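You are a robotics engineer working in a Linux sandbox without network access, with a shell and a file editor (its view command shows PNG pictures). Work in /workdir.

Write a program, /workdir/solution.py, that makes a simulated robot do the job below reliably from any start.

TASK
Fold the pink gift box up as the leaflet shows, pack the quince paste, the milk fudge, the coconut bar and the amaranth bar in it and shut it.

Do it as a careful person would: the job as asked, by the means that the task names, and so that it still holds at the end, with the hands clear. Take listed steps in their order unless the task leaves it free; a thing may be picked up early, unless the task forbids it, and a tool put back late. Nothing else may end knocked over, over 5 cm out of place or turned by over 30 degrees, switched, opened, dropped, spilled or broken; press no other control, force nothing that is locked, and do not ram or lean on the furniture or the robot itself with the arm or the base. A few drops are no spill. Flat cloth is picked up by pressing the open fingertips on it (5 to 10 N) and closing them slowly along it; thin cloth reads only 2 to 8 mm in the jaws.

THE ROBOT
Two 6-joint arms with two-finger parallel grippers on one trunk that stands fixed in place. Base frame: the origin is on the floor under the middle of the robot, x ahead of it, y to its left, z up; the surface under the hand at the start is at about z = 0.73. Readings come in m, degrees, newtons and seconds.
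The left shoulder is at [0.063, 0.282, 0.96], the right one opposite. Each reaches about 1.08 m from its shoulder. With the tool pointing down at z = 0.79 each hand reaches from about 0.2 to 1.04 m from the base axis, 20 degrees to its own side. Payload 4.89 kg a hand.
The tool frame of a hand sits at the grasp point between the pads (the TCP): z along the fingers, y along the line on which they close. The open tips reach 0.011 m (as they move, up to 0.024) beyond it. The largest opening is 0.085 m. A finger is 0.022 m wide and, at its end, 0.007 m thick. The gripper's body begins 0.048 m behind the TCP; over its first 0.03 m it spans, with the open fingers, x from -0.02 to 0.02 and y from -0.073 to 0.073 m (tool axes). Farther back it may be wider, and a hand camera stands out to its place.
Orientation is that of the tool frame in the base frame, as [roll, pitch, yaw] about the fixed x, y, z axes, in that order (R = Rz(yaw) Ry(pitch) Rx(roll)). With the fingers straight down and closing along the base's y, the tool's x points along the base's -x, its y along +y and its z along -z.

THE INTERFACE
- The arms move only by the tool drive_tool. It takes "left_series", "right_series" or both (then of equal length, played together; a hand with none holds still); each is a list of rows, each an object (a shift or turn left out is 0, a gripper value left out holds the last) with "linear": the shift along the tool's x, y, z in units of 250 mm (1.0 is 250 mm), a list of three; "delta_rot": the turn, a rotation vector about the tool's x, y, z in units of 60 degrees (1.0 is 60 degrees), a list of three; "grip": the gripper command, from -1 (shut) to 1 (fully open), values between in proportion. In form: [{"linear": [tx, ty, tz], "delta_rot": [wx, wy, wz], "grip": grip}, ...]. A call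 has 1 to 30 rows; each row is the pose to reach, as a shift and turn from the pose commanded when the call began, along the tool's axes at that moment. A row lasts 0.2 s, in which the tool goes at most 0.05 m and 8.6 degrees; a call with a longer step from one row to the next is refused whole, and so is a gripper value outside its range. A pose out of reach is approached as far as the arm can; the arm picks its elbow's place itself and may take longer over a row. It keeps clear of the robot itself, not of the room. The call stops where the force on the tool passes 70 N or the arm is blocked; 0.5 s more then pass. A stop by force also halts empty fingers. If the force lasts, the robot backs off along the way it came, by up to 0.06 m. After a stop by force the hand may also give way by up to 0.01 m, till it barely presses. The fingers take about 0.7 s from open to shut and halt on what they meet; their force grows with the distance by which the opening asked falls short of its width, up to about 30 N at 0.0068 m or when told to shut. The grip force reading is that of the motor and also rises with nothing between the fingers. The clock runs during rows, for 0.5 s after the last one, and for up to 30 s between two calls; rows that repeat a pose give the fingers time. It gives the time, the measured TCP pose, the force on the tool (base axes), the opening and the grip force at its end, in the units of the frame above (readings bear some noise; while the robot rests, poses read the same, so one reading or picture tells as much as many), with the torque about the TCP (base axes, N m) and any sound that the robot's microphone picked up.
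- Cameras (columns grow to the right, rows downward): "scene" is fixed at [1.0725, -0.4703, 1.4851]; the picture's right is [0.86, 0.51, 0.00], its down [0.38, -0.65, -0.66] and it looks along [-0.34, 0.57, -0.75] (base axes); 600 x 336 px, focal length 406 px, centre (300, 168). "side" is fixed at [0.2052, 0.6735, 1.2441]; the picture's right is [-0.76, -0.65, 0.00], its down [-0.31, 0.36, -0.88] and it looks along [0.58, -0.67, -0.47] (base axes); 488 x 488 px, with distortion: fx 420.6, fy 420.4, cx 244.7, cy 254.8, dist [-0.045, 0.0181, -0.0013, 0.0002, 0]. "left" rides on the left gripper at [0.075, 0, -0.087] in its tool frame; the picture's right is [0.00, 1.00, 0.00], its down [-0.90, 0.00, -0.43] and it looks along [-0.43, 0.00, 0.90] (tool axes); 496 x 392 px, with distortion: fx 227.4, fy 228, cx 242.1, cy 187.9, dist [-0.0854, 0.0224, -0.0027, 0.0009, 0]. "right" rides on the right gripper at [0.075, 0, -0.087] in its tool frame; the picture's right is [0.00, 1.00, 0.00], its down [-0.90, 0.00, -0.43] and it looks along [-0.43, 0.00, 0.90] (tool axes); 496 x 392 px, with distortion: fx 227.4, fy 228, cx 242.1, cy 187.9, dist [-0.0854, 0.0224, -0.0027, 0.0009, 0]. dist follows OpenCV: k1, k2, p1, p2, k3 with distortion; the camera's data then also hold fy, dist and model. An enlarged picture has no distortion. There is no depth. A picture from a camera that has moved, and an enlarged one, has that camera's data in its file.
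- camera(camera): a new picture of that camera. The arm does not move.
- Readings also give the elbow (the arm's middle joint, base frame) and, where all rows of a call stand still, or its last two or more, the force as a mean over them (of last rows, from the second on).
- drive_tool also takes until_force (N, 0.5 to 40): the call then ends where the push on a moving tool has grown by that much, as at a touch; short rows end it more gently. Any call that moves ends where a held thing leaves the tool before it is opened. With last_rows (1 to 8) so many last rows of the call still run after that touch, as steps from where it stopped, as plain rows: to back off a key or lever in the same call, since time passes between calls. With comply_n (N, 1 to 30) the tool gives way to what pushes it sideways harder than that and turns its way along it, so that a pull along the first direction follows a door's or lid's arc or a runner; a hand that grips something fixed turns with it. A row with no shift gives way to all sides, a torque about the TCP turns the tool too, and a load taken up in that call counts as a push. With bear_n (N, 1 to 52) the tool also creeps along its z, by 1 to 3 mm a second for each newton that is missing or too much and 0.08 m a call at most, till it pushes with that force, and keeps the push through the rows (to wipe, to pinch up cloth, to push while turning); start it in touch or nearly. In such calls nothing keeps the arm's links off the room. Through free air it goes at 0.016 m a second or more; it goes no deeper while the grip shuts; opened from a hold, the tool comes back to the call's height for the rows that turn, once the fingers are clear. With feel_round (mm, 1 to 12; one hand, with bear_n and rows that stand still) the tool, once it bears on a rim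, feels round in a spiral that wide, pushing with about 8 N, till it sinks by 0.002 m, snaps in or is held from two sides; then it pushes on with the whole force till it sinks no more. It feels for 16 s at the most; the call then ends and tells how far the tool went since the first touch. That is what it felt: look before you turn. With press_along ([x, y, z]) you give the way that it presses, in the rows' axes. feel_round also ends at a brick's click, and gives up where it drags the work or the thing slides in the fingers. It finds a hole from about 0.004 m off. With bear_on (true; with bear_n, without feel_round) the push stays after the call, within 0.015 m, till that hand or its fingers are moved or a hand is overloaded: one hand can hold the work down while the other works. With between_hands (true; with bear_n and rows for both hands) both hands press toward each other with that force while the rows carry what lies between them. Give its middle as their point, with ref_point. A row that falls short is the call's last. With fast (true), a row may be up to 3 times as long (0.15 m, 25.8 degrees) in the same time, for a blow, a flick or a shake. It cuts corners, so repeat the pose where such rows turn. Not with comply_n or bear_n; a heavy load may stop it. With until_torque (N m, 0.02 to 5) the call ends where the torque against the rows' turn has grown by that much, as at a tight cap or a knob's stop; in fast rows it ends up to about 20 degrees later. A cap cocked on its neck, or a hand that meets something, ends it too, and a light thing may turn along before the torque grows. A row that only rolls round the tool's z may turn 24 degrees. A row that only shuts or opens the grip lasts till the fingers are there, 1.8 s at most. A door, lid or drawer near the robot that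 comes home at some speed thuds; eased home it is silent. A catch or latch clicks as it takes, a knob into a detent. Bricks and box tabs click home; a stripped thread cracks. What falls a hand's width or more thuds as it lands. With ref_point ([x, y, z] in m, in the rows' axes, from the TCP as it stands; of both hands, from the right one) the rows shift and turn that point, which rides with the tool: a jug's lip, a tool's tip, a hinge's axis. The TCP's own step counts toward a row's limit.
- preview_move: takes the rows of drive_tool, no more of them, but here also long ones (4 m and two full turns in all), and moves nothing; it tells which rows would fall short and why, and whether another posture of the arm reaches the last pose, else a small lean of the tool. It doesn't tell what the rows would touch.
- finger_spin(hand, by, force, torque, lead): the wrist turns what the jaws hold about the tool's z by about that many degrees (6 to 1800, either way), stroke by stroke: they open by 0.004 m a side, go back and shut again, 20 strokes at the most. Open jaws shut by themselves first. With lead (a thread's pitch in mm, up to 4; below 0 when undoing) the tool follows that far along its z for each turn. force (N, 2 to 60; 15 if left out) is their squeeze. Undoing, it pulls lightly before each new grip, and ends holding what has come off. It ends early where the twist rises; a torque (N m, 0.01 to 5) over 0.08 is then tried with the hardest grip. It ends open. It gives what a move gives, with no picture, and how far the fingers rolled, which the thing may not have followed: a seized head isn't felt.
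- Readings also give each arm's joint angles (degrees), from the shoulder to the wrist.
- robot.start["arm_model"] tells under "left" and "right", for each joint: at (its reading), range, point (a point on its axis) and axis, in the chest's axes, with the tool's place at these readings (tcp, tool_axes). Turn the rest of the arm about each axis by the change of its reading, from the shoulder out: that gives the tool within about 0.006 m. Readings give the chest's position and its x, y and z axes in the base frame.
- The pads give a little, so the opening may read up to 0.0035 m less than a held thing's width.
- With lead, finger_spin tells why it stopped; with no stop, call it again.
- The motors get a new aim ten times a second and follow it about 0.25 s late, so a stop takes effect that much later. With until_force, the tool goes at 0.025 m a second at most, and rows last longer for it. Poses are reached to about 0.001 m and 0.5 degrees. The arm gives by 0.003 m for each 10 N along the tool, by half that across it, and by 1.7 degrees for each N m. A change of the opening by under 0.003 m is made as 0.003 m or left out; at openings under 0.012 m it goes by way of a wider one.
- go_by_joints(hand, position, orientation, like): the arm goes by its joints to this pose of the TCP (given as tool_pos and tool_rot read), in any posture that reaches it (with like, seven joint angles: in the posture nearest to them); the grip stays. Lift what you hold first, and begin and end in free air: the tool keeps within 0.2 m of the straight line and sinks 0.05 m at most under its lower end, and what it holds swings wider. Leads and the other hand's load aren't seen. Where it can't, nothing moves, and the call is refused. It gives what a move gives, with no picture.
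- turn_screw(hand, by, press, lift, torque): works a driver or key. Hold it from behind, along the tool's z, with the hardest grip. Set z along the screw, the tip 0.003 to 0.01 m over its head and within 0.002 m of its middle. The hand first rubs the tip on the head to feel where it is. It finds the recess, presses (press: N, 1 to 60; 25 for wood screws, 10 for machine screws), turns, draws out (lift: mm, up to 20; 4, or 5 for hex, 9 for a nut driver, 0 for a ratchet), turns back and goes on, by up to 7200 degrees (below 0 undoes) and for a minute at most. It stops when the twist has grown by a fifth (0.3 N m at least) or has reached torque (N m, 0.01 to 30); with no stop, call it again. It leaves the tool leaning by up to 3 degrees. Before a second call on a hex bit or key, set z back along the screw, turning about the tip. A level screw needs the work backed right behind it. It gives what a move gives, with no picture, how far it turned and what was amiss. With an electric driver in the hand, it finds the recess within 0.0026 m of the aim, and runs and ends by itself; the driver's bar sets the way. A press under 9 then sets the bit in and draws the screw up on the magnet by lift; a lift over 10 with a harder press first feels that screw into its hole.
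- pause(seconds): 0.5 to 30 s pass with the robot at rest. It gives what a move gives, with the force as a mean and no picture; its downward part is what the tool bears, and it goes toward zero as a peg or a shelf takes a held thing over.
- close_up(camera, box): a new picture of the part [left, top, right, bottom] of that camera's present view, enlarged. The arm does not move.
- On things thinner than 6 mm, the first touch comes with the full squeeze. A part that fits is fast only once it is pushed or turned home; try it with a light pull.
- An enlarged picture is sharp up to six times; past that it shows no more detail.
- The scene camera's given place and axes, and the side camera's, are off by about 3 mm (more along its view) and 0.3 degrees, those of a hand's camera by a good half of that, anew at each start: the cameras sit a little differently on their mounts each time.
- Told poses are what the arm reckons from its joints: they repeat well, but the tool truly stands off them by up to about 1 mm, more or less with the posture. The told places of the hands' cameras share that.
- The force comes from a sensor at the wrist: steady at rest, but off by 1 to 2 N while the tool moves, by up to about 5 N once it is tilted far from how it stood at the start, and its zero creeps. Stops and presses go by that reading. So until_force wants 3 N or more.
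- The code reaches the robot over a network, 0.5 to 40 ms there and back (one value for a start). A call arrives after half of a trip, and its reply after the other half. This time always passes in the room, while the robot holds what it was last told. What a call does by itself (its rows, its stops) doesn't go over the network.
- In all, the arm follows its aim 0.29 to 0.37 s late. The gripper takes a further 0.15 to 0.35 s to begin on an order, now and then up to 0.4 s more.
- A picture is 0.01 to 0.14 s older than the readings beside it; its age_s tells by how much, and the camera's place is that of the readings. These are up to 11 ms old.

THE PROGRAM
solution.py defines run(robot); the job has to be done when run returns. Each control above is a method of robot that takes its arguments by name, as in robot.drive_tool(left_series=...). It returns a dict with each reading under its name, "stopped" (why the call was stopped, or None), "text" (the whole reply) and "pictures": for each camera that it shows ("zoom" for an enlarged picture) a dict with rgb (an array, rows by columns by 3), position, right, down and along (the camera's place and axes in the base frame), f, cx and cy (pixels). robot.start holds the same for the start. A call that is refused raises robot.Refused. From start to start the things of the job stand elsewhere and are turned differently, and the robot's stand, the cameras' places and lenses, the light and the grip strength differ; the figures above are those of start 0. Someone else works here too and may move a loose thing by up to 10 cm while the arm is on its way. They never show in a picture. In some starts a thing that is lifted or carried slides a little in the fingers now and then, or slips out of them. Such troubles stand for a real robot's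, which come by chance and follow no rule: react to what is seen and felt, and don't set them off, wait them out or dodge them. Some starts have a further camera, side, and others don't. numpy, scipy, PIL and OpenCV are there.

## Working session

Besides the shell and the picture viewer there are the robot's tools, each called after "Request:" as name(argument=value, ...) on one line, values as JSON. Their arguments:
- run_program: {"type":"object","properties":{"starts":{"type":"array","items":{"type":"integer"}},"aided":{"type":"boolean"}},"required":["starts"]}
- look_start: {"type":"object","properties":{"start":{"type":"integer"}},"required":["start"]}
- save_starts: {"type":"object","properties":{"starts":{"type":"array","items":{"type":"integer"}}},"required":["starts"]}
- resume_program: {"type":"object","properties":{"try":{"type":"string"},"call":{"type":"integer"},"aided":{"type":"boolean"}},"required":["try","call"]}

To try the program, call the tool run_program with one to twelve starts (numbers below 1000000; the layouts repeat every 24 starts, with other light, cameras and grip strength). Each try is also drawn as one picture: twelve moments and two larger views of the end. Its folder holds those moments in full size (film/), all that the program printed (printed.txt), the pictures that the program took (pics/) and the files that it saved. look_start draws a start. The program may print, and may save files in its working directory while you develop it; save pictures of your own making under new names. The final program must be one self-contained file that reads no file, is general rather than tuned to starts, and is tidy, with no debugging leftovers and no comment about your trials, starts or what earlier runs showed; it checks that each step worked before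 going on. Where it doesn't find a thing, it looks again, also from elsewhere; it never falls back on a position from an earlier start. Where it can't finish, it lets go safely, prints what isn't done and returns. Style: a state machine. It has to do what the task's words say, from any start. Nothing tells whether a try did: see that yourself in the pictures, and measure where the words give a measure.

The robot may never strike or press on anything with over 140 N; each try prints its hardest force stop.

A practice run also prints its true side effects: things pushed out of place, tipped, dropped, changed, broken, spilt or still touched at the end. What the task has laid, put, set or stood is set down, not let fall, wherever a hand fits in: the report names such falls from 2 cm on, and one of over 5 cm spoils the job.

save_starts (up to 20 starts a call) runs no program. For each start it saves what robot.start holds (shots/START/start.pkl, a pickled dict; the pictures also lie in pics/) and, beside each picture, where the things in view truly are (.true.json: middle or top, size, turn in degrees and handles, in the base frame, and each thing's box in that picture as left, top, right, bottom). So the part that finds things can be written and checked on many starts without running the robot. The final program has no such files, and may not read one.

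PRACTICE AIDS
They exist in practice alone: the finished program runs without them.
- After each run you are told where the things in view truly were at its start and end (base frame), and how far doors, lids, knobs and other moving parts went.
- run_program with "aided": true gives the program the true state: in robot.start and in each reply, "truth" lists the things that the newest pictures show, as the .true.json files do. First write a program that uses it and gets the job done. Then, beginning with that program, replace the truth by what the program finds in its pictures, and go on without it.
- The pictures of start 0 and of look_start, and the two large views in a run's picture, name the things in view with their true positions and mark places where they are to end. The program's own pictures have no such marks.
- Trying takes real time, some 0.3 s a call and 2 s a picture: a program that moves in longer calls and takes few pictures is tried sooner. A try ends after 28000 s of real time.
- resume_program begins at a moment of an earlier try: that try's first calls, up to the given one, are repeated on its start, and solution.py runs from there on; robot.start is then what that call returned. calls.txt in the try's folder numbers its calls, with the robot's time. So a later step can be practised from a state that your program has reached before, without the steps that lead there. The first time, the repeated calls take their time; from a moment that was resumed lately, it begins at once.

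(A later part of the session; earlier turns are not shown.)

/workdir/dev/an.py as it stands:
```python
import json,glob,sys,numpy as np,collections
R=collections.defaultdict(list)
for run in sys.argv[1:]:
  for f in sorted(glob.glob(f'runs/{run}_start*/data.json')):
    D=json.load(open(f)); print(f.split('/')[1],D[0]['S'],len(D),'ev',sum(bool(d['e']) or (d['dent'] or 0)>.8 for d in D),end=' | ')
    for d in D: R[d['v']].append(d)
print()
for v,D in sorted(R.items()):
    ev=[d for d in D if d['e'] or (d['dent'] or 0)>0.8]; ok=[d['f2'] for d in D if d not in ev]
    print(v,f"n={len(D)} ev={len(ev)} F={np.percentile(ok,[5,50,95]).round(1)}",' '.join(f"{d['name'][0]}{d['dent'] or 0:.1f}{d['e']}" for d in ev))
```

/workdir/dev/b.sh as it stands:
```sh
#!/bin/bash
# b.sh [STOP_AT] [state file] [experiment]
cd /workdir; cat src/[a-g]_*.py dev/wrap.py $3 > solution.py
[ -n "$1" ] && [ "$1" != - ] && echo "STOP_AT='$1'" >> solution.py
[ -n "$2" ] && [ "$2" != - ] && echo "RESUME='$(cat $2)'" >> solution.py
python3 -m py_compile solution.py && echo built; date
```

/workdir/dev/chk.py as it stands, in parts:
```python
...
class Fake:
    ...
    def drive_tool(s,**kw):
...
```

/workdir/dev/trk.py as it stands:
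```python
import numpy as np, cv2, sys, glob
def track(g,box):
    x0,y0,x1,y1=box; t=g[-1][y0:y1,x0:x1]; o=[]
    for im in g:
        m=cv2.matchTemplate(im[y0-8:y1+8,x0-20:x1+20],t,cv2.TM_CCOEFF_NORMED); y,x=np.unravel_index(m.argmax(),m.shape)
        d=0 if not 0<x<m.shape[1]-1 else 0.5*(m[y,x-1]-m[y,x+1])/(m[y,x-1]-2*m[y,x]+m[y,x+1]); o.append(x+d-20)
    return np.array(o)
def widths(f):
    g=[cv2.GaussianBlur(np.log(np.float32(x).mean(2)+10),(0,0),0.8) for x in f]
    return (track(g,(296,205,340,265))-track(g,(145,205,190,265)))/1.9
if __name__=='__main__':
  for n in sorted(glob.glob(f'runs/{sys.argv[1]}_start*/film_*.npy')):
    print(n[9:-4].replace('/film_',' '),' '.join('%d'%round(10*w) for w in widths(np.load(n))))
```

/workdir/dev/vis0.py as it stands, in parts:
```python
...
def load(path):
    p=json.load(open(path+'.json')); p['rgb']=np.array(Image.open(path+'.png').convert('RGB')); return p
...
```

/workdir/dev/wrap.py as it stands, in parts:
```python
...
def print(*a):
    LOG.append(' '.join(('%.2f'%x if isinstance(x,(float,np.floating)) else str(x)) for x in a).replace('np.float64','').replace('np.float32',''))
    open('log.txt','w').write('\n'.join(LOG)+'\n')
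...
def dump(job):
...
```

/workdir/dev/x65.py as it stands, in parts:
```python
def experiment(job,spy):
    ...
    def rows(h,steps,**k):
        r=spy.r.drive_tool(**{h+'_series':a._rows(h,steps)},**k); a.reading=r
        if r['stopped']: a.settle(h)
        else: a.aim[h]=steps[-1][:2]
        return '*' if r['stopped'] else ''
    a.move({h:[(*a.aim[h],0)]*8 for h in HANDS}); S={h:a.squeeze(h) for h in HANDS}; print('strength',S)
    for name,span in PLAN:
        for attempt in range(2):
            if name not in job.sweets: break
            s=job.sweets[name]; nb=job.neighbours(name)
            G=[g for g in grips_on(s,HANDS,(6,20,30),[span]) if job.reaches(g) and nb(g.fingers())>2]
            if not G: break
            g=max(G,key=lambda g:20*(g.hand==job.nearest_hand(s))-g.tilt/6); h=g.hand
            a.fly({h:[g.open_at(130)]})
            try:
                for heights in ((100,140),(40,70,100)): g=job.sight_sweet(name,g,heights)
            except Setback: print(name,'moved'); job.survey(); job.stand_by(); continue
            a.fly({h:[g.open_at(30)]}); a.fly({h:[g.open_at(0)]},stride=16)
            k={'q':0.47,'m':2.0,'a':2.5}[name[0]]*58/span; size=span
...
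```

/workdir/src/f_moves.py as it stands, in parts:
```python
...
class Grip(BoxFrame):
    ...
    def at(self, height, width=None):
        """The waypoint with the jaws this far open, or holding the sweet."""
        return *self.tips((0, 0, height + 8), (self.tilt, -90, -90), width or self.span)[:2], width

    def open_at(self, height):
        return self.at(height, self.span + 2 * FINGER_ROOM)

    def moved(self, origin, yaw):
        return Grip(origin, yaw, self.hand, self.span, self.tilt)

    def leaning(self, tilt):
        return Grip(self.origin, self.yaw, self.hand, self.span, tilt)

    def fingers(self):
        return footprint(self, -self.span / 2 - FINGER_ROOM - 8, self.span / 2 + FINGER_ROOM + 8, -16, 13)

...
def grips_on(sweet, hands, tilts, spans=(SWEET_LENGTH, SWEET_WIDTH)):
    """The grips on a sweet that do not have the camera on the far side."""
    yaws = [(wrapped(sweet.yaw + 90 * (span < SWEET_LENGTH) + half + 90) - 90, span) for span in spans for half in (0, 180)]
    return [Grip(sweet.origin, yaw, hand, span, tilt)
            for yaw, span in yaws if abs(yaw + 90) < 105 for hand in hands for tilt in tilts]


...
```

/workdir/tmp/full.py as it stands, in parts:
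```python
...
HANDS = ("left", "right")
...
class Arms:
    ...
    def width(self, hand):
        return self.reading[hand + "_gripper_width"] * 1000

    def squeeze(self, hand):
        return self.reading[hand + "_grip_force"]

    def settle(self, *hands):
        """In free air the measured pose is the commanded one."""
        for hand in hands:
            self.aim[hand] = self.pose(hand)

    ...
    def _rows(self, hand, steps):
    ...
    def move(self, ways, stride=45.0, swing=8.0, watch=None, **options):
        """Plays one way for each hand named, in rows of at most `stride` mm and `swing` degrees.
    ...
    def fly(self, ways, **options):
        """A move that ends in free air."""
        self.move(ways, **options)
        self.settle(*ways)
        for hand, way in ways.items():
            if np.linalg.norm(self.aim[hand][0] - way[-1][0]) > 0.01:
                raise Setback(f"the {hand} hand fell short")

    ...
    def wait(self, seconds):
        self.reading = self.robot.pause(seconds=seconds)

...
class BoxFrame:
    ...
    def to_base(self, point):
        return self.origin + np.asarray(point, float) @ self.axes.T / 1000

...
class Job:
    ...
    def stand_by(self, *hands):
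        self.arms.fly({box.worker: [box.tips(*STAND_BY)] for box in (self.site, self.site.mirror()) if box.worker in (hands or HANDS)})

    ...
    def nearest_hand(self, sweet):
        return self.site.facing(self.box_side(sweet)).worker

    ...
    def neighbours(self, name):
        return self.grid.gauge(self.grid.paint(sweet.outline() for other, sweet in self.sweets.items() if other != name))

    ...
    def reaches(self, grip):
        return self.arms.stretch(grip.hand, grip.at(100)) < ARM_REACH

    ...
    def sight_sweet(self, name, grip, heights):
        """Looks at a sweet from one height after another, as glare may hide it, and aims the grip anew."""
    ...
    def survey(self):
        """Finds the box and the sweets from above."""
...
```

View /workdir/tmp/a.png

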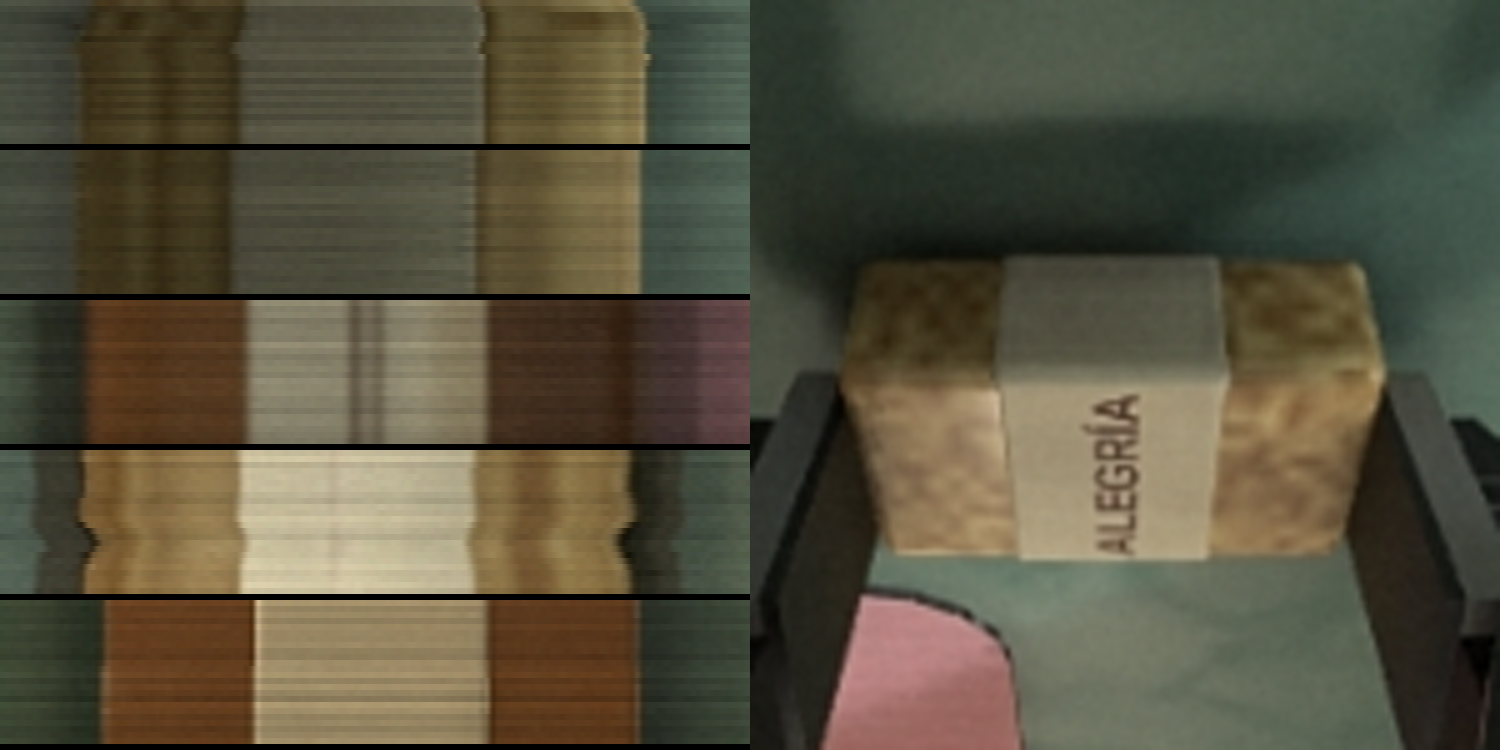

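```bash
cd /workdir; python3 dev/trk.py 062 | awk '{s=0; for(i=3;i<=NF;i++) s+=($i>0?$i:-$i); if (s>25) print}'; sed -i 's/for g in grips_on(s,HANDS,(6,20,30),\[span\])/for g in grips_on(s,HANDS,(20,30),[span])/' dev/x65.py; cat > dev/x68a.py <<'E'
def plain(depth,pre=5,z=0,once=False):
    def f(a,h,g,size,rows):
        g=g.moved(g.to_base((0,2,0)),g.yaw)
        rows(h,[g.at(z,size+pre)]*2)
        return rows(h,[(*a.aim[h],size-depth)]+[(*a.aim[h],None if once else size-depth)]*9)
    return f
def real(depth):
    def f(a,h,g,size,rows):
        g=g.moved(g.to_base((0,2,0)),g.yaw)
        rows(h,[g.at(0,size+5)]*2); return rows(h,[g.at(0,size-depth)]+[g.at(0)]*9)
    return f
PLAN=[('milk fudge',58.)]; ROUNDS=16
def VARIANTS(name,span):
    return {'real5.3':real(5.3),'still5.3':plain(5.3),'still6.2':plain(6.2),'once5.3':plain(5.3,once=True)}
E
cat dev/x65.py dev/x68a.py > dev/x.py; dev/b.sh - - dev/x.py
```

```text
start18 ama2 -25 -4 101 114 18 41 48 48 48 10 8 3 1 0 0 0 0 0 0 0 0 0 0 0
start9 ama1 3 3 2 0 -2 -3 -4 -4 1 2 10 7 6 -9 -21 -30 -31 -9 -8 -7 -7 -3 -1 0
start9 mil1 -9 -9 -10 -10 -10 -10 -10 -10 -10 -10 -9 -3 -2 -2 0 0 0 0 0 0 0 0 0 0
built
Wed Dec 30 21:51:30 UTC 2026
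```

Request:
run_program(starts=[20,22,23,15,9,13], aided=true)

```text
start 20: the program ran to its end; ended at 200 s after 190 calls; force stops 0; side effects: sweet fudge broken; picture: runs/068_start20/film.png
truly, at the start (base frame, m): pink gift box middle [0.687, -0.026, 0.731], turned -67.0 degrees; quince paste middle [0.69, 0.252, 0.739], turned -162.0 degrees; pink gift box inside top [0.691, -0.024, 0.732], turned -67.0 degrees; milk fudge middle [0.715, -0.289, 0.739], turned 136.0 degrees; coconut bar middle [0.803, -0.253, 0.739], turned 172.0 degrees; amaranth bar middle [0.84, 0.209, 0.739], turned -30.0 degrees; brass wing nut middle [0.79, 0.397, 0.83], turned -90.0 degrees; pink gift box left inner wall middle [0.621, 0.129, 0.731], turned to 0.0 degrees (shut 90.0, open 0.0); pink gift box left wall top middle [0.632, 0.103, 0.731], turned to 0.0 degrees (shut 90.0, open 0.0); mill bridge middle [0.79, 0.461, 0.819], turned -90.0 degrees; pink gift box right front ear middle [0.657, -0.155, 0.731], turned to -0.0 degrees (shut 90.0, open 0.0); pink gift box left back ear middle [0.717, 0.103, 0.731], turned to 0.0 degrees (shut 90.0, open 0.0); pink gift box left outer wall middle [0.643, 0.077, 0.731], turned to -0.0 degrees (shut 90.0, open 0.0); pink gift box left lid wing middle [0.796, 0.126, 0.731], turned to 0.0 degrees (shut 90.0, open 0.0); pink gift box right inner wall middle [0.753, -0.181, 0.731], turned to 0.0 degrees (shut 90.0, open 0.0); pink gift box right wall top middle [0.742, -0.155, 0.731], turned to 0.0 degrees (shut 90.0, open 0.0)
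truly, at the end (base frame, m): pink gift box middle [0.687, -0.026, 0.731], turned -67.0 degrees; quince paste middle [0.69, 0.252, 0.739], turned -162.0 degrees; pink gift box inside top [0.691, -0.024, 0.732], turned -67.0 degrees; milk fudge middle [0.715, -0.289, 0.739], turned 135.0 degrees; coconut bar middle [0.803, -0.253, 0.739], turned 172.0 degrees; amaranth bar middle [0.84, 0.209, 0.739], turned -30.0 degrees; pink gift box left inner wall middle [0.621, 0.129, 0.731], turned to 0.0 degrees (shut 90.0, open 0.0); pink gift box right front ear middle [0.657, -0.155, 0.731], turned to -0.0 degrees (shut 90.0, open 0.0); pink gift box left wall top middle [0.632, 0.103, 0.731], turned to 0.0 degrees (shut 90.0, open 0.0); brass wing nut middle [0.79, 0.397, 0.83], turned -90.0 degrees; pink gift box left outer wall middle [0.643, 0.077, 0.731], turned to -0.0 degrees (shut 90.0, open 0.0); pink gift box right inner wall middle [0.753, -0.181, 0.731], turned to 0.0 degrees (shut 90.0, open 0.0); pink gift box left back ear middle [0.717, 0.103, 0.731], turned to 0.0 degrees (shut 90.0, open 0.0); pink gift box right wall top middle [0.742, -0.155, 0.731], turned to 0.0 degrees (shut 90.0, open 0.0); pink gift box right outer wall middle [0.731, -0.129, 0.731], turned to -0.0 degrees (shut 90.0, open 0.0); pink gift box left front ear middle [0.574, 0.042, 0.731], turned to -0.0 degrees (shut 90.0, open 0.0)
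truly, parts that move: pink gift box left inner wall turns from 90 (shut) to 0 (open) degrees: 0 at the start, 0 to 0 on the way, 0 at the end; pink gift box left wall top turns from 90 (shut) to 0 (open) degrees: 0 at the start, 0 to 0 on the way, 0 at the end; pink gift box right front ear turns from 90 (shut) to 0 (open) degrees: -0 at the start, -0 to -0 on the way, -0 at the end; pink gift box left back ear turns from 90 (shut) to 0 (open) degrees: 0 at the start, 0 to 0 on the way, 0 at the end; pink gift box left outer wall turns from 90 (shut) to 0 (open) degrees: -0 at the start, -0 to -0 on the way, -0 at the end; pink gift box left lid wing turns from 90 (shut) to 0 (open) degrees: 0 at the start, 0 to 0 on the way, 0 at the end; pink gift box right inner wall turns from 90 (shut) to 0 (open) degrees: 0 at the start, 0 to 0 on the way, 0 at the end; pink gift box right wall top turns from 90 (shut) to 0 (open) degrees: 0 at the start, 0 to 0 on the way, 0 at the end

start 22: the program ran to its end; ended at 353 s after 295 calls; force stops 0; side effects: sweet fudge broken; picture: runs/068_start22/film.png
truly, at the start (base frame, m): pink gift box middle [0.771, -0.097, 0.731], turned -99.0 degrees; quince paste middle [0.939, 0.091, 0.739], turned -11.0 degrees; pink gift box inside top [0.775, -0.098, 0.732], turned -99.0 degrees; milk fudge middle [0.936, -0.335, 0.739], turned -94.0 degrees; coconut bar middle [0.845, -0.317, 0.739], turned -23.0 degrees; amaranth bar middle [0.752, 0.155, 0.739], turned -65.0 degrees; brass wing nut middle [0.84, 0.347, 0.83], turned -90.0 degrees; pink gift box left front ear middle [0.71, 0.02, 0.731], turned to -0.0 degrees (shut 90.0, open 0.0); mill bridge middle [0.84, 0.411, 0.819], turned -90.0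 degrees; pink gift box right inner wall middle [0.745, -0.263, 0.731], turned to 0.0 degrees (shut 90.0, open 0.0); pink gift box left inner wall middle [0.797, 0.069, 0.731], turned to 0.0 degrees (shut 90.0, open 0.0); pink gift box left wall top middle [0.793, 0.042, 0.731], turned to 0.0 degrees (shut 90.0, open 0.0); pink gift box right wall top middle [0.749, -0.236, 0.731], turned to 0.0 degrees (shut 90.0, open 0.0); pink gift box left outer wall middle [0.788, 0.014, 0.731], turned to -0.0 degrees (shut 90.0, open 0.0); brass wing nut middle [0.84, 0.475, 0.83], turned -90.0 degrees; pink gift box right outer wall middle [0.753, -0.208, 0.731], turned to -0.0 degrees (shut 90.0, open 0.0)
truly, at the end (base frame, m): pink gift box middle [0.771, -0.097, 0.731], turned -99.0 degrees; quince paste middle [0.939, 0.091, 0.739], turned -11.0 degrees; pink gift box inside top [0.775, -0.098, 0.732], turned -99.0 degrees; milk fudge middle [0.908, -0.337, 0.739], turned -97.0 degrees; coconut bar middle [0.845, -0.317, 0.739], turned -23.0 degrees; amaranth bar middle [0.752, 0.155, 0.739], turned -65.0 degrees; pink gift box right front ear middle [0.677, -0.19, 0.731], turned to -0.0 degrees (shut 90.0, open 0.0); pink gift box right inner wall middle [0.745, -0.263, 0.731], turned to 0.0 degrees (shut 90.0, open 0.0); pink gift box right wall top middle [0.749, -0.236, 0.731], turned to 0.0 degrees (shut 90.0, open 0.0); brass wing nut middle [0.84, 0.347, 0.83], turned -90.0 degrees; pink gift box right outer wall middle [0.753, -0.208, 0.731], turned to -0.0 degrees (shut 90.0, open 0.0); mill bridge middle [0.84, 0.411, 0.819], turned -90.0 degrees; pink gift box right back ear middle [0.831, -0.215, 0.731], turned to 0.0 degrees (shut 90.0, open 0.0); pink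 gift box front wall middle [0.693, -0.085, 0.731], turned to 0.0 degrees (shut 90.0, open 0.0); brass wing nut middle [0.84, 0.475, 0.83], turned -90.0 degrees; pink gift box left inner wall middle [0.797, 0.069, 0.731], turned to 0.0 degrees (shut 90.0, open 0.0)
truly, parts that move: pink gift box left front ear turns from 90 (shut) to 0 (open) degrees: -0 at the start, -0 to -0 on the way, -0 at the end; pink gift box right inner wall turns from 90 (shut) to 0 (open) degrees: 0 at the start, 0 to 0 on the way, 0 at the end; pink gift box left inner wall turns from 90 (shut) to 0 (open) degrees: 0 at the start, 0 to 0 on the way, 0 at the end; pink gift box left wall top turns from 90 (shut) to 0 (open) degrees: 0 at the start, 0 to 0 on the way, 0 at the end; pink gift box right wall top turns from 90 (shut) to 0 (open) degrees: 0 at the start, 0 to 0 on the way, 0 at the end; pink gift box left outer wall turns from 90 (shut) to 0 (open) degrees: -0 at the start, -0 to -0 on the way, -0 at the end; pink gift box right outer wall turns from 90 (shut) to 0 (open) degrees: -0 at the start, -0 to -0 on the way, -0 at the end; pink gift box right back ear turns from 90 (shut) to 0 (open) degrees: 0 at the start, 0 to 0 on the way, 0 at the end

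start 23: the program ran to its end; ended at 386 s after 330 calls; force stops 0; side effects: none; picture: runs/068_start23/film.png
truly, at the start (base frame, m): pink gift box middle [0.79, -0.079, 0.731], turned -50.0 degrees; quince paste middle [0.711, 0.154, 0.739], turned 104.0 degrees; pink gift box inside top [0.793, -0.076, 0.732], turned -50.0 degrees; milk fudge middle [0.933, -0.307, 0.739], turned 137.0 degrees; coconut bar middle [0.852, -0.345, 0.739], turned -117.0 degrees; amaranth bar middle [0.91, 0.106, 0.741], turned 7.0 degrees; pink gift box left inner wall middle [0.683, 0.051, 0.731], turned to 0.0 degrees (shut 90.0, open 0.0); pink gift box left wall top middle [0.7, 0.029, 0.731], turned to 0.0 degrees (shut 90.0, open 0.0); pink gift box left front ear middle [0.662, -0.046, 0.731], turned to -0.0 degrees (shut 90.0, open 0.0); pink gift box left outer wall middle [0.718, 0.008, 0.731], turned to 0.0 degrees (shut 90.0, open 0.0); brass wing nut middle [0.79, 0.297, 0.83], turned -90.0 degrees; pink gift box left back ear middle [0.782, 0.053, 0.731], turned to 0.0 degrees (shut 90.0, open 0.0); mill bridge middle [0.79, 0.361, 0.819], turned -90.0 degrees; pink gift box right front ear middle [0.797, -0.211, 0.731], turned to -0.0 degrees (shut 90.0, open 0.0); pink gift box front wall middle [0.729, -0.129, 0.731], turned to -0.0 degrees (shut 90.0, open 0.0); pink gift box left lid wing middle [0.851, 0.097, 0.731], turned to 0.0 degrees (shut 90.0, open 0.0)
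truly, at the end (base frame, m): pink gift box middle [0.79, -0.079, 0.731], turned -50.0 degrees; quince paste middle [0.711, 0.154, 0.739], turned 104.0 degrees; pink gift box inside top [0.793, -0.076, 0.732], turned -50.0 degrees; milk fudge middle [0.918, -0.332, 0.739], turned 133.0 degrees; coconut bar middle [0.852, -0.345, 0.739], turned -117.0 degrees; amaranth bar middle [0.91, 0.106, 0.741], turned 7.0 degrees; pink gift box left inner wall middle [0.683, 0.051, 0.731], turned to 0.0 degrees (shut 90.0, open 0.0); brass wing nut middle [0.79, 0.297, 0.83], turned -90.0 degrees; pink gift box left wall top middle [0.7, 0.029, 0.731], turned to 0.0 degrees (shut 90.0, open 0.0); pink gift box left outer wall middle [0.718, 0.008, 0.731], turned to 0.0 degrees (shut 90.0, open 0.0); mill bridge middle [0.79, 0.361, 0.819], turned -90.0 degrees; pink gift box left back ear middle [0.782, 0.053, 0.731], turned to 0.0 degrees (shut 90.0, open 0.0); pink gift box left front ear middle [0.662, -0.046, 0.731], turned to -0.0 degrees (shut 90.0, open 0.0); pink gift box left lid wing middle [0.851, 0.097, 0.731], turned to 0.0 degrees (shut 90.0, open 0.0); brass wing nut middle [0.79, 0.425, 0.83], turned -90.0 degrees; new grinding disc middle [0.87, 0.221, 0.742], turned -90.0 degrees
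truly, parts that move: pink gift box left inner wall turns from 90 (shut) to 0 (open) degrees: 0 at the start, 0 to 0 on the way, 0 at the end; pink gift box left wall top turns from 90 (shut) to 0 (open) degrees: 0 at the start, 0 to 0 on the way, 0 at the end; pink gift box left front ear turns from 90 (shut) to 0 (open) degrees: -0 at the start, -0 to -0 on the way, -0 at the end; pink gift box left outer wall turns from 90 (shut) to 0 (open) degrees: 0 at the start, 0 to 0 on the way, 0 at the end; pink gift box left back ear turns from 90 (shut) to 0 (open) degrees: 0 at the start, 0 to 0 on the way, 0 at the end; pink gift box right front ear turns from 90 (shut) to 0 (open) degrees: -0 at the start, -0 to -0 on the way, -0 at the end; pink gift box front wall turns from 90 (shut) to 0 (open) degrees: -0 at the start, -0 to -0 on the way, -0 at the end; pink gift box left lid wing turns from 90 (shut) to 0 (open) degrees: 0 at the start, 0 to 0 on the way, 0 at the end

start 15: the program ran to its end; ended at 363 s after 314 calls; force stops 0; side effects: sweet fudge broken; picture: runs/068_start15/film.png
truly, at the start (base frame, m): pink gift box middle [0.798, -0.119, 0.731], turned -105.0 degrees; quince paste middle [0.783, 0.16, 0.739], turned 129.0 degrees; pink gift box inside top [0.802, -0.121, 0.732], turned -105.0 degrees; milk fudge middle [0.823, -0.366, 0.739], turned 136.0 degrees; coconut bar middle [0.961, -0.307, 0.74], turned -51.0 degrees; amaranth bar middle [0.955, 0.03, 0.739], turned 84.0 degrees; pink gift box right inner wall middle [0.753, -0.282, 0.731], turned to 0.0 degrees (shut 90.0, open 0.0); pink gift box right wall top middle [0.761, -0.255, 0.731], turned to 0.0 degrees (shut 90.0, open 0.0); pink gift box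 right outer wall middle [0.768, -0.227, 0.731], turned to 0.0 degrees (shut 90.0, open 0.0); pink gift box right front ear middle [0.695, -0.202, 0.731], turned to -0.0 degrees (shut 90.0, open 0.0); pink gift box right back ear middle [0.845, -0.243, 0.731], turned to 0.0 degrees (shut 90.0, open 0.0); brass wing nut middle [0.84, 0.297, 0.83], turned -90.0 degrees; mill bridge middle [0.84, 0.361, 0.819], turned -90.0 degrees; pink gift box right lid wing middle [0.926, -0.255, 0.731], turned to -0.0 degrees (shut 90.0, open 0.0); pink gift box front wall middle [0.722, -0.099, 0.731], turned to -0.0 degrees (shut 90.0, open 0.0); brass wing nut middle [0.84, 0.425, 0.83], turned -90.0 degrees
truly, at the end (base frame, m): pink gift box middle [0.798, -0.119, 0.731], turned -105.0 degrees; quince paste middle [0.783, 0.16, 0.739], turned 129.0 degrees; pink gift box inside top [0.802, -0.121, 0.732], turned -105.0 degrees; milk fudge middle [0.722, -0.389, 0.739], turned 134.0 degrees; coconut bar middle [0.961, -0.307, 0.74], turned -51.0 degrees; amaranth bar middle [0.955, 0.03, 0.739], turned 84.0 degrees; pink gift box right inner wall middle [0.753, -0.282, 0.731], turned to 0.0 degrees (shut 90.0, open 0.0); brass wing nut middle [0.84, 0.297, 0.83], turned -90.0 degrees; pink gift box right wall top middle [0.761, -0.255, 0.731], turned to 0.0 degrees (shut 90.0, open 0.0); pink gift box right front ear middle [0.695, -0.202, 0.731], turned to -0.0 degrees (shut 90.0, open 0.0); pink gift box right outer wall middle [0.768, -0.227, 0.731], turned to 0.0 degrees (shut 90.0, open 0.0); mill bridge middle [0.84, 0.361, 0.819], turned -90.0 degrees; pink gift box left front ear middle [0.751, 0.004, 0.731], turned to -0.0 degrees (shut 90.0, open 0.0); pink gift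 box right back ear middle [0.845, -0.243, 0.731], turned to 0.0 degrees (shut 90.0, open 0.0); brass wing nut middle [0.84, 0.425, 0.83], turned -90.0 degrees; pink gift box left inner wall middle [0.842, 0.043, 0.731], turned to 0.0 degrees (shut 90.0, open 0.0)
truly, parts that move: pink gift box right inner wall turns from 90 (shut) to 0 (open) degrees: 0 at the start, 0 to 0 on the way, 0 at the end; pink gift box right wall top turns from 90 (shut) to 0 (open) degrees: 0 at the start, 0 to 0 on the way, 0 at the end; pink gift box right outer wall turns from 90 (shut) to 0 (open) degrees: 0 at the start, 0 to 0 on the way, 0 at the end; pink gift box right front ear turns from 90 (shut) to 0 (open) degrees: -0 at the start, -0 to -0 on the way, -0 at the end; pink gift box right back ear turns from 90 (shut) to 0 (open) degrees: 0 at the start, 0 to 0 on the way, 0 at the end; pink gift box right lid wing turns from 90 (shut) to 0 (open) degrees: -0 at the start, -0 to -0 on the way, -0 at the end; pink gift box front wall turns from 90 (shut) to 0 (open) degrees: -0 at the start, -0 to -0 on the way, -0 at the end; pink gift box left front ear turns from 90 (shut) to 0 (open) degrees: -0 at the start, -0 to -0 on the way, -0 at the end

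start 9: the program ran to its end; ended at 336 s after 295 calls; force stops 0; side effects: none; picture: runs/068_start9/film.png
truly, at the start (base frame, m): pink gift box middle [0.826, -0.011, 0.731], turned 96.0 degrees; quince paste middle [0.624, 0.314, 0.739], turned 10.0 degrees; pink gift box inside top [0.822, -0.012, 0.732], turned 96.0 degrees; milk fudge middle [0.802, -0.267, 0.739], turned 130.0 degrees; coconut bar middle [0.626, -0.275, 0.739], turned -68.0 degrees; amaranth bar middle [0.679, 0.181, 0.739], turned -30.0 degrees; brass wing nut middle [0.74, 0.397, 0.83], turned -90.0 degrees; pink gift box left lid wing middle [0.678, -0.125, 0.731], turned to 0.0 degrees (shut 90.0, open 0.0); pink gift box tuck flap middle [0.595, -0.037, 0.731], turned to -0.0 degrees (shut 90.0, open 0.0); mill bridge middle [0.74, 0.461, 0.819], turned -90.0 degrees; pink gift box lid middle [0.669, -0.029, 0.731], turned to -0.0 degrees (shut 90.0, open 0.0); brass wing nut middle [0.74, 0.525, 0.83], turned -90.0 degrees; pink gift box left back ear middle [0.76, -0.126, 0.731], turned to 0.0 degrees (shut 90.0, open 0.0); new grinding disc middle [0.82, 0.321, 0.742], turned -90.0 degrees; pink gift box back wall middle [0.747, -0.02, 0.731], turned to -0.0 degrees (shut 90.0, open 0.0); pink gift box right lid wing middle [0.657, 0.067, 0.731], turned to 0.0 degrees (shut 90.0, open 0.0)
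truly, at the end (base frame, m): pink gift box middle [0.826, -0.011, 0.731], turned 96.0 degrees; quince paste middle [0.624, 0.314, 0.739], turned 10.0 degrees; pink gift box inside top [0.822, -0.012, 0.732], turned 96.0 degrees; milk fudge middle [0.782, -0.291, 0.739], turned 124.0 degrees; coconut bar middle [0.626, -0.275, 0.739], turned -68.0 degrees; amaranth bar middle [0.679, 0.181, 0.739], turned -30.0 degrees; brass wing nut middle [0.74, 0.397, 0.83], turned -90.0 degrees; mill bridge middle [0.74, 0.461, 0.819], turned -90.0 degrees; pink gift box left lid wing middle [0.678, -0.125, 0.731], turned to 0.0 degrees (shut 90.0, open 0.0); pink gift box right lid wing middle [0.657, 0.067, 0.731], turned to 0.0 degrees (shut 90.0, open 0.0); pink gift box tuck flap middle [0.595, -0.037, 0.731], turned to -0.0 degrees (shut 90.0, open 0.0); brass wing nut middle [0.74, 0.525, 0.83], turned -90.0 degrees; pink gift box left back ear middle [0.76, -0.126, 0.731], turned to 0.0 degrees (shut 90.0, open 0.0); new grinding disc middle [0.82, 0.321, 0.742], turned -90.0 degrees; pink gift box right back ear middle [0.737, 0.086, 0.731], turned to 0.0 degrees (shut 90.0, open 0.0); pink gift box lid middle [0.669, -0.029, 0.731], turned to -0.0 degrees (shut 90.0, open 0.0)
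truly, parts that move: pink gift box left lid wing turns from 90 (shut) to 0 (open) degrees: 0 at the start, 0 to 0 on the way, 0 at the end; pink gift box tuck flap turns from 90 (shut) to 0 (open) degrees: -0 at the start, -0 to -0 on the way, -0 at the end; pink gift box lid turns from 90 (shut) to 0 (open) degrees: -0 at the start, -0 to -0 on the way, -0 at the end; pink gift box left back ear turns from 90 (shut) to 0 (open) degrees: 0 at the start, 0 to 0 on the way, 0 at the end; pink gift box back wall turns from 90 (shut) to 0 (open) degrees: -0 at the start, -0 to -0 on the way, -0 at the end; pink gift box right lid wing turns from 90 (shut) to 0 (open) degrees: 0 at the start, 0 to 0 on the way, 0 at the end; pink gift box right back ear turns from 90 (shut) to 0 (open) degrees: 0 at the start, 0 to 0 on the way, 0 at the end; pink gift box right outer wall turns from 90 (shut) to 0 (open) degrees: -0 at the start, -0 to -0 on the way, -0 at the end

start 13: the program ran to its end; ended at 352 s after 300 calls; force stops 0; side effects: none; picture: runs/068_start13/film.png
truly, at the start (base frame, m): pink gift box middle [0.726, -0.032, 0.731], turned -68.0 degrees; quince paste middle [0.704, 0.214, 0.739], turned 148.0 degrees; pink gift box inside top [0.73, -0.03, 0.732], turned -68.0 degrees; milk fudge middle [0.743, -0.29, 0.739], turned 158.0 degrees; coconut bar middle [0.645, -0.258, 0.739], turned 111.0 degrees; amaranth bar middle [0.705, 0.318, 0.739], turned 65.0 degrees; brass wing nut middle [0.79, 0.397, 0.83], turned -90.0 degrees; mill bridge middle [0.79, 0.461, 0.819], turned -90.0 degrees; brass wing nut middle [0.79, 0.525, 0.83], turned -90.0 degrees; pink gift box right front ear middle [0.694, -0.16, 0.731],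 turned to -0.0 degrees (shut 90.0, open 0.0); new grinding disc middle [0.87, 0.321, 0.742], turned -90.0 degrees; pink gift box left inner wall middle [0.663, 0.124, 0.731], turned to 0.0 degrees (shut 90.0, open 0.0); pink gift box right inner wall middle [0.79, -0.187, 0.731], turned to 0.0 degrees (shut 90.0, open 0.0); pink gift box right wall top middle [0.779, -0.162, 0.731], turned to 0.0 degrees (shut 90.0, open 0.0); pink gift box right outer wall middle [0.769, -0.135, 0.731], turned to -0.0 degrees (shut 90.0, open 0.0); pink gift box left wall top middle [0.673, 0.098, 0.731], turned to 0.0 degrees (shut 90.0, open 0.0)
truly, at the end (base frame, m): pink gift box middle [0.726, -0.032, 0.731], turned -68.0 degrees; quince paste middle [0.704, 0.214, 0.739], turned 148.0 degrees; pink gift box inside top [0.73, -0.03, 0.732], turned -68.0 degrees; milk fudge middle [0.735, -0.32, 0.739], turned 158.0 degrees; coconut bar middle [0.645, -0.258, 0.739], turned 111.0 degrees; amaranth bar middle [0.705, 0.318, 0.739], turned 65.0 degrees; brass wing nut middle [0.79, 0.397, 0.83], turned -90.0 degrees; pink gift box right front ear middle [0.694, -0.16, 0.731], turned to -0.0 degrees (shut 90.0, open 0.0); pink gift box left inner wall middle [0.663, 0.124, 0.731], turned to 0.0 degrees (shut 90.0, open 0.0); pink gift box left wall top middle [0.673, 0.098, 0.731], turned to 0.0 degrees (shut 90.0, open 0.0); mill bridge middle [0.79, 0.461, 0.819], turned -90.0 degrees; pink gift box right inner wall middle [0.79, -0.187, 0.731], turned to 0.0 degrees (shut 90.0, open 0.0); pink gift box right wall top middle [0.779, -0.162, 0.731], turned to 0.0 degrees (shut 90.0, open 0.0); pink gift box right outer wall middle [0.769, -0.135, 0.731], turned to -0.0 degrees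 (shut 90.0, open 0.0); pink gift box left outer wall middle [0.684, 0.072, 0.731], turned to -0.0 degrees (shut 90.0, open 0.0); pink gift box front wall middle [0.653, -0.062, 0.731], turned to 0.0 degrees (shut 90.0, open 0.0)
truly, parts that move: pink gift box right front ear turns from 90 (shut) to 0 (open) degrees: -0 at the start, -0 to -0 on the way, -0 at the end; pink gift box left inner wall turns from 90 (shut) to 0 (open) degrees: 0 at the start, 0 to 0 on the way, 0 at the end; pink gift box right inner wall turns from 90 (shut) to 0 (open) degrees: 0 at the start, 0 to 0 on the way, 0 at the end; pink gift box right wall top turns from 90 (shut) to 0 (open) degrees: 0 at the start, 0 to 0 on the way, 0 at the end; pink gift box right outer wall turns from 90 (shut) to 0 (open) degrees: -0 at the start, -0 to -0 on the way, -0 at the end; pink gift box left wall top turns from 90 (shut) to 0 (open) degrees: 0 at the start, 0 to 0 on the way, 0 at the end; pink gift box left back ear turns from 90 (shut) to 0 (open) degrees: 0 at the start, 0 to 0 on the way, 0 at the end; pink gift box left lid wing turns from 90 (shut) to 0 (open) degrees: 0 at the start, 0 to 0 on the way, 0 at the end
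```

```bash
cd /workdir; python3 dev/an.py 068; cat > dev/sq.py <<'E'
import json,glob,sys
for f in sorted(glob.glob(f'runs/{sys.argv[1]}_start*/data.json')):
    D=json.load(open(f)); print(f.split('/')[1],'S',D[0]['S'],'tilt',D[0]['tilt'])
    for n in ('mil','ama','qui'):
        if any(d['name']==n for d in D): print(' ',n,' '.join(f"{d['v'][0]+d['v'][-3:]}:{d['f2']:.0f}{d['e']}"+(f"(d{d['dent']:.1f})" if (d['dent'] or 0)>.3 else '') for d in D if d['name']==n))
E
python3 dev/sq.py 068; grep -h size runs/068_start*/log.txt
```

```text
068_start13 33.2 15 ev 2 | 068_start15 33.0 13 ev 3 | 068_start20 29.1 2 ev 2 | 068_start22 25.7 13 ev 2 | 068_start23 34.9 14 ev 3 | 068_start9 20.3 14 ev 2 | 
once5.3 n=18 ev=5 F=[5.8 6.9 9. ] m5.1 m4.3* m2.6 m4.6 m5.0
real5.3 n=16 ev=1 F=[5.2 6.4 8.3] m5.2*
still5.3 n=17 ev=4 F=[6.2 6.9 8.6] m5.1 m5.2* m4.8* m1.0*
still6.2 n=20 ev=4 F=[ 7.   8.6 10.7] m2.2 m4.8 m4.6 m5.0
068_start13 S 33.2 tilt 20
  mil r5.3:5 s5.3:7 s6.2:7 o5.3:6 o5.3:7 r5.3:6 s6.2:8 s5.3:6 o5.3:6 r5.3:5 s5.3:6 s6.2:7 s6.2:7 o5.3:0(d5.1) s5.3:0(d5.1)
068_start15 S 33.0 tilt 20
  mil r5.3:6 s5.3:8 s6.2:9 o5.3:0*(d4.3) o5.3:4(d2.6) r5.3:7 s6.2:8 s5.3:7 o5.3:7 r5.3:6 s5.3:6 s6.2:9 s6.2:5(d2.2)
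068_start20 S 29.1 tilt 20
  mil r5.3:0*(d5.2) s5.3:0*(d5.2)
068_start22 S 25.7 tilt 20
  mil r5.3:6 s5.3:9 s6.2:10 o5.3:7 o5.3:7 r5.3:6 s6.2:8 s5.3:0*(d4.8) o5.3:8 r5.3:9 s5.3:8 s6.2:9 s6.2:0(d4.8)
068_start23 S 34.9 tilt 20
  mil r5.3:8 s5.3:9 s6.2:11 o5.3:10 o5.3:7 r5.3:7 s6.2:10 s5.3:8 o5.3:9 r5.3:7 s5.3:5*(d1.0) s6.2:8 s6.2:0(d4.6) o5.3:0(d4.6)
068_start9 S 20.3 tilt 20
  mil r5.3:6 s5.3:7 s6.2:9 o5.3:7 o5.3:6 r5.3:6 s6.2:9 s5.3:7 o5.3:6 r5.3:6 s5.3:6 s6.2:7 s6.2:0(d5.0) o5.3:0(d5.0)
milk fudge size 47.75 probe 42.62
milk fudge size 48.94 probe 49.06
milk fudge size 47.50 probe 46.18
milk fudge size 48.39 probe 43.62
milk fudge size 47.76 probe 43.18
milk fudge size 47.91 probe 42.87
```

```bash
cd /workdir; cat > dev/x69.py <<'E'
def experiment(job,spy):
    a=job.arms; job.survey(); job.stand_by(); rng=np.random.default_rng(int(abs(a.reading['left_ft_force'][0]*1000+job.box.origin[0]*1e6))); DATA=[]
    def rows(h,steps,**k):
        r=spy.r.drive_tool(**{h+'_series':a._rows(h,steps)},**k); a.reading=r
        if r['stopped']: a.settle(h)
        else: a.aim[h]=steps[-1][:2]
        return '*'+re.search(r'row (\d+)',r['text'])[1] if r['stopped'] else ''
    a.move({h:[(*a.aim[h],0)]*8 for h in HANDS}); S={h:a.squeeze(h) for h in HANDS}; print('strength',S)
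    for name,span,N in PLAN:
        for attempt in range(2):
            if name not in job.sweets: break
            s=job.sweets[name]; nb=job.neighbours(name)
            G=[g for g in grips_on(s,HANDS,(6,20),[span]) if job.reaches(g) and nb(g.fingers())>2]
            if not G: break
            g=max(G,key=lambda g:20*(g.hand==job.nearest_hand(s))-g.tilt/6); h=g.hand
            a.fly({h:[g.open_at(130)]})
            try:
                for heights in ((100,140),(40,70,100)): g=job.sight_sweet(name,g,heights)
            except Setback: print(name,'moved'); job.survey(); job.stand_by(); continue
            a.fly({h:[g.open_at(30)]}); a.fly({h:[g.open_at(0)]},stride=16)
            k={'q':0.47,'m':2.0,'a':2.5}[name[0]]*58/span; size=span
            def probe(size):
                for n in range(14):
                    w=size+0.3-0.7/k*(n+1) if name[0]=='q' else size+0.3-0.45*(n+1); rows(h,[g.at(0,w+3.5)]*2); rows(h,[(*a.aim[h],w)]*3); F=[a.squeeze(h)]
                    if F[0]<0.15: continue
                    for _ in range(3): rows(h,[(*a.aim[h],None)]); F.append(a.squeeze(h))
                    if np.mean(F)>0.55: break
                return w+np.mean(F)/k
            zero=span-probe(span)
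            for n in range(N):
                P=draw(rng,name,span)
                if not job.reaches(g.leaning(P['tilt'])): P['tilt']=g.tilt
                P['x'],P['y'],P['yaw']=rng.uniform(-1.5,1.5),rng.uniform(-3,3),rng.uniform(-2.5,2.5)
                gj=g.moved(g.to_base((P['x'],P['y'],0)),g.yaw+P['yaw']).leaning(P['tilt'])
                rows(h,[(*a.aim[h],size+14)]*2); a.move({h:[gj.at(P['z']+2,size+14)]}); e=close(a,h,gj,size,rows,P); w,f=a.width(h),a.squeeze(h); a.wait(0.5); w2,f2=a.width(h),a.squeeze(h); dent=None
                if e or abs(f2-f)>1.5 or w2+f2/k<size-0.9 or n%12==11: rows(h,[(*a.aim[h],size+10)]*2); a.move({h:[g.at(1,size+10)]}); new=min(size,probe(size)+zero); dent=size-new
                DATA.append(dict(name=name[:3],span=span,e=e,w=w,f=f,w2=w2,f2=f2,size=size,dent=dent,S=S[h],n=n,**P)); json.dump(DATA,open('data.json','w'),default=float)
                if dent and dent>0.35: size=new
                if size<span-12: break
                if n%12==11 or (dent or 0)>1:
                    rows(h,[(*a.aim[h],span+20)]*2); g=job.sight_sweet(name,g,(40,70,100)); a.fly({h:[g.open_at(30)]}); a.fly({h:[g.open_at(0)]},stride=16)
            rows(h,[(*a.aim[h],span+20)]); a.move({h:[g.open_at(0)]*2}); a.fly({h:[g.open_at(130)]}); job.stand_by()
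            break
E
cat > dev/x69a.py <<'E'
PLAN=[('milk fudge',58.,72)]
def draw(rng,name,span): return dict(depth=float(rng.choice([4.5,5.5,6.5,7.5])),tilt=int(rng.choice([6,20])),pre=float(rng.choice([1.5,5,14])),z=float(rng.choice([-1.5,2])))
def close(a,h,g,size,rows,P):
    p=g.at(P['z'],size+5)[:2]
    rows(h,[(*p,size+P['pre'])]*3); return rows(h,[(*p,size-P['depth'])]*12)
E
cat > dev/an2.py <<'E'
import json,glob,sys,numpy as np,collections
D=[]
for run in sys.argv[1].split(','):
  for f in sorted(glob.glob(f'runs/{run}_start*/data.json')):
    E=json.load(open(f))
    for d in E: d['ev']=bool(d['e']) or (d['dent'] or 0)>1.0; d['start']=f.split('/')[1][9:]; d['dented']=d['size']<d['span']-1.5; d['ax']=abs(d['x'])>.75; d['ayaw']=abs(d['yaw'])>1.25; d['yy']=round(d['y']/3)
    D+=E; print(E[0]['start'],f"S{E[0]['S']} n={len(E)}",' '.join(f"{d['name'][0]}#{d['n']}:{d['depth']}/d{d['dent'] or 0:.1f}{d['e']}" for d in E if d['ev']))
for name in sorted({(d['name'],d['span']) for d in D}):
  E=[d for d in D if (d['name'],d['span'])==name]
  for key in sys.argv[2:]:
    print(name,key,' | '.join(f"{v}: {sum(d['ev'] for d in E if d[key]==v)}({sum((d['dent'] or 0)>2.5 for d in E if d[key]==v)})/{sum(d[key]==v for d in E)} F{np.median([d['f2'] for d in E if d[key]==v]):.1f}" for v in sorted({d[key] for d in E})))
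E
cat dev/x69.py dev/x69a.py > dev/x.py; dev/b.sh - - dev/x.py
```

```text
built
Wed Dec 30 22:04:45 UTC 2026
```

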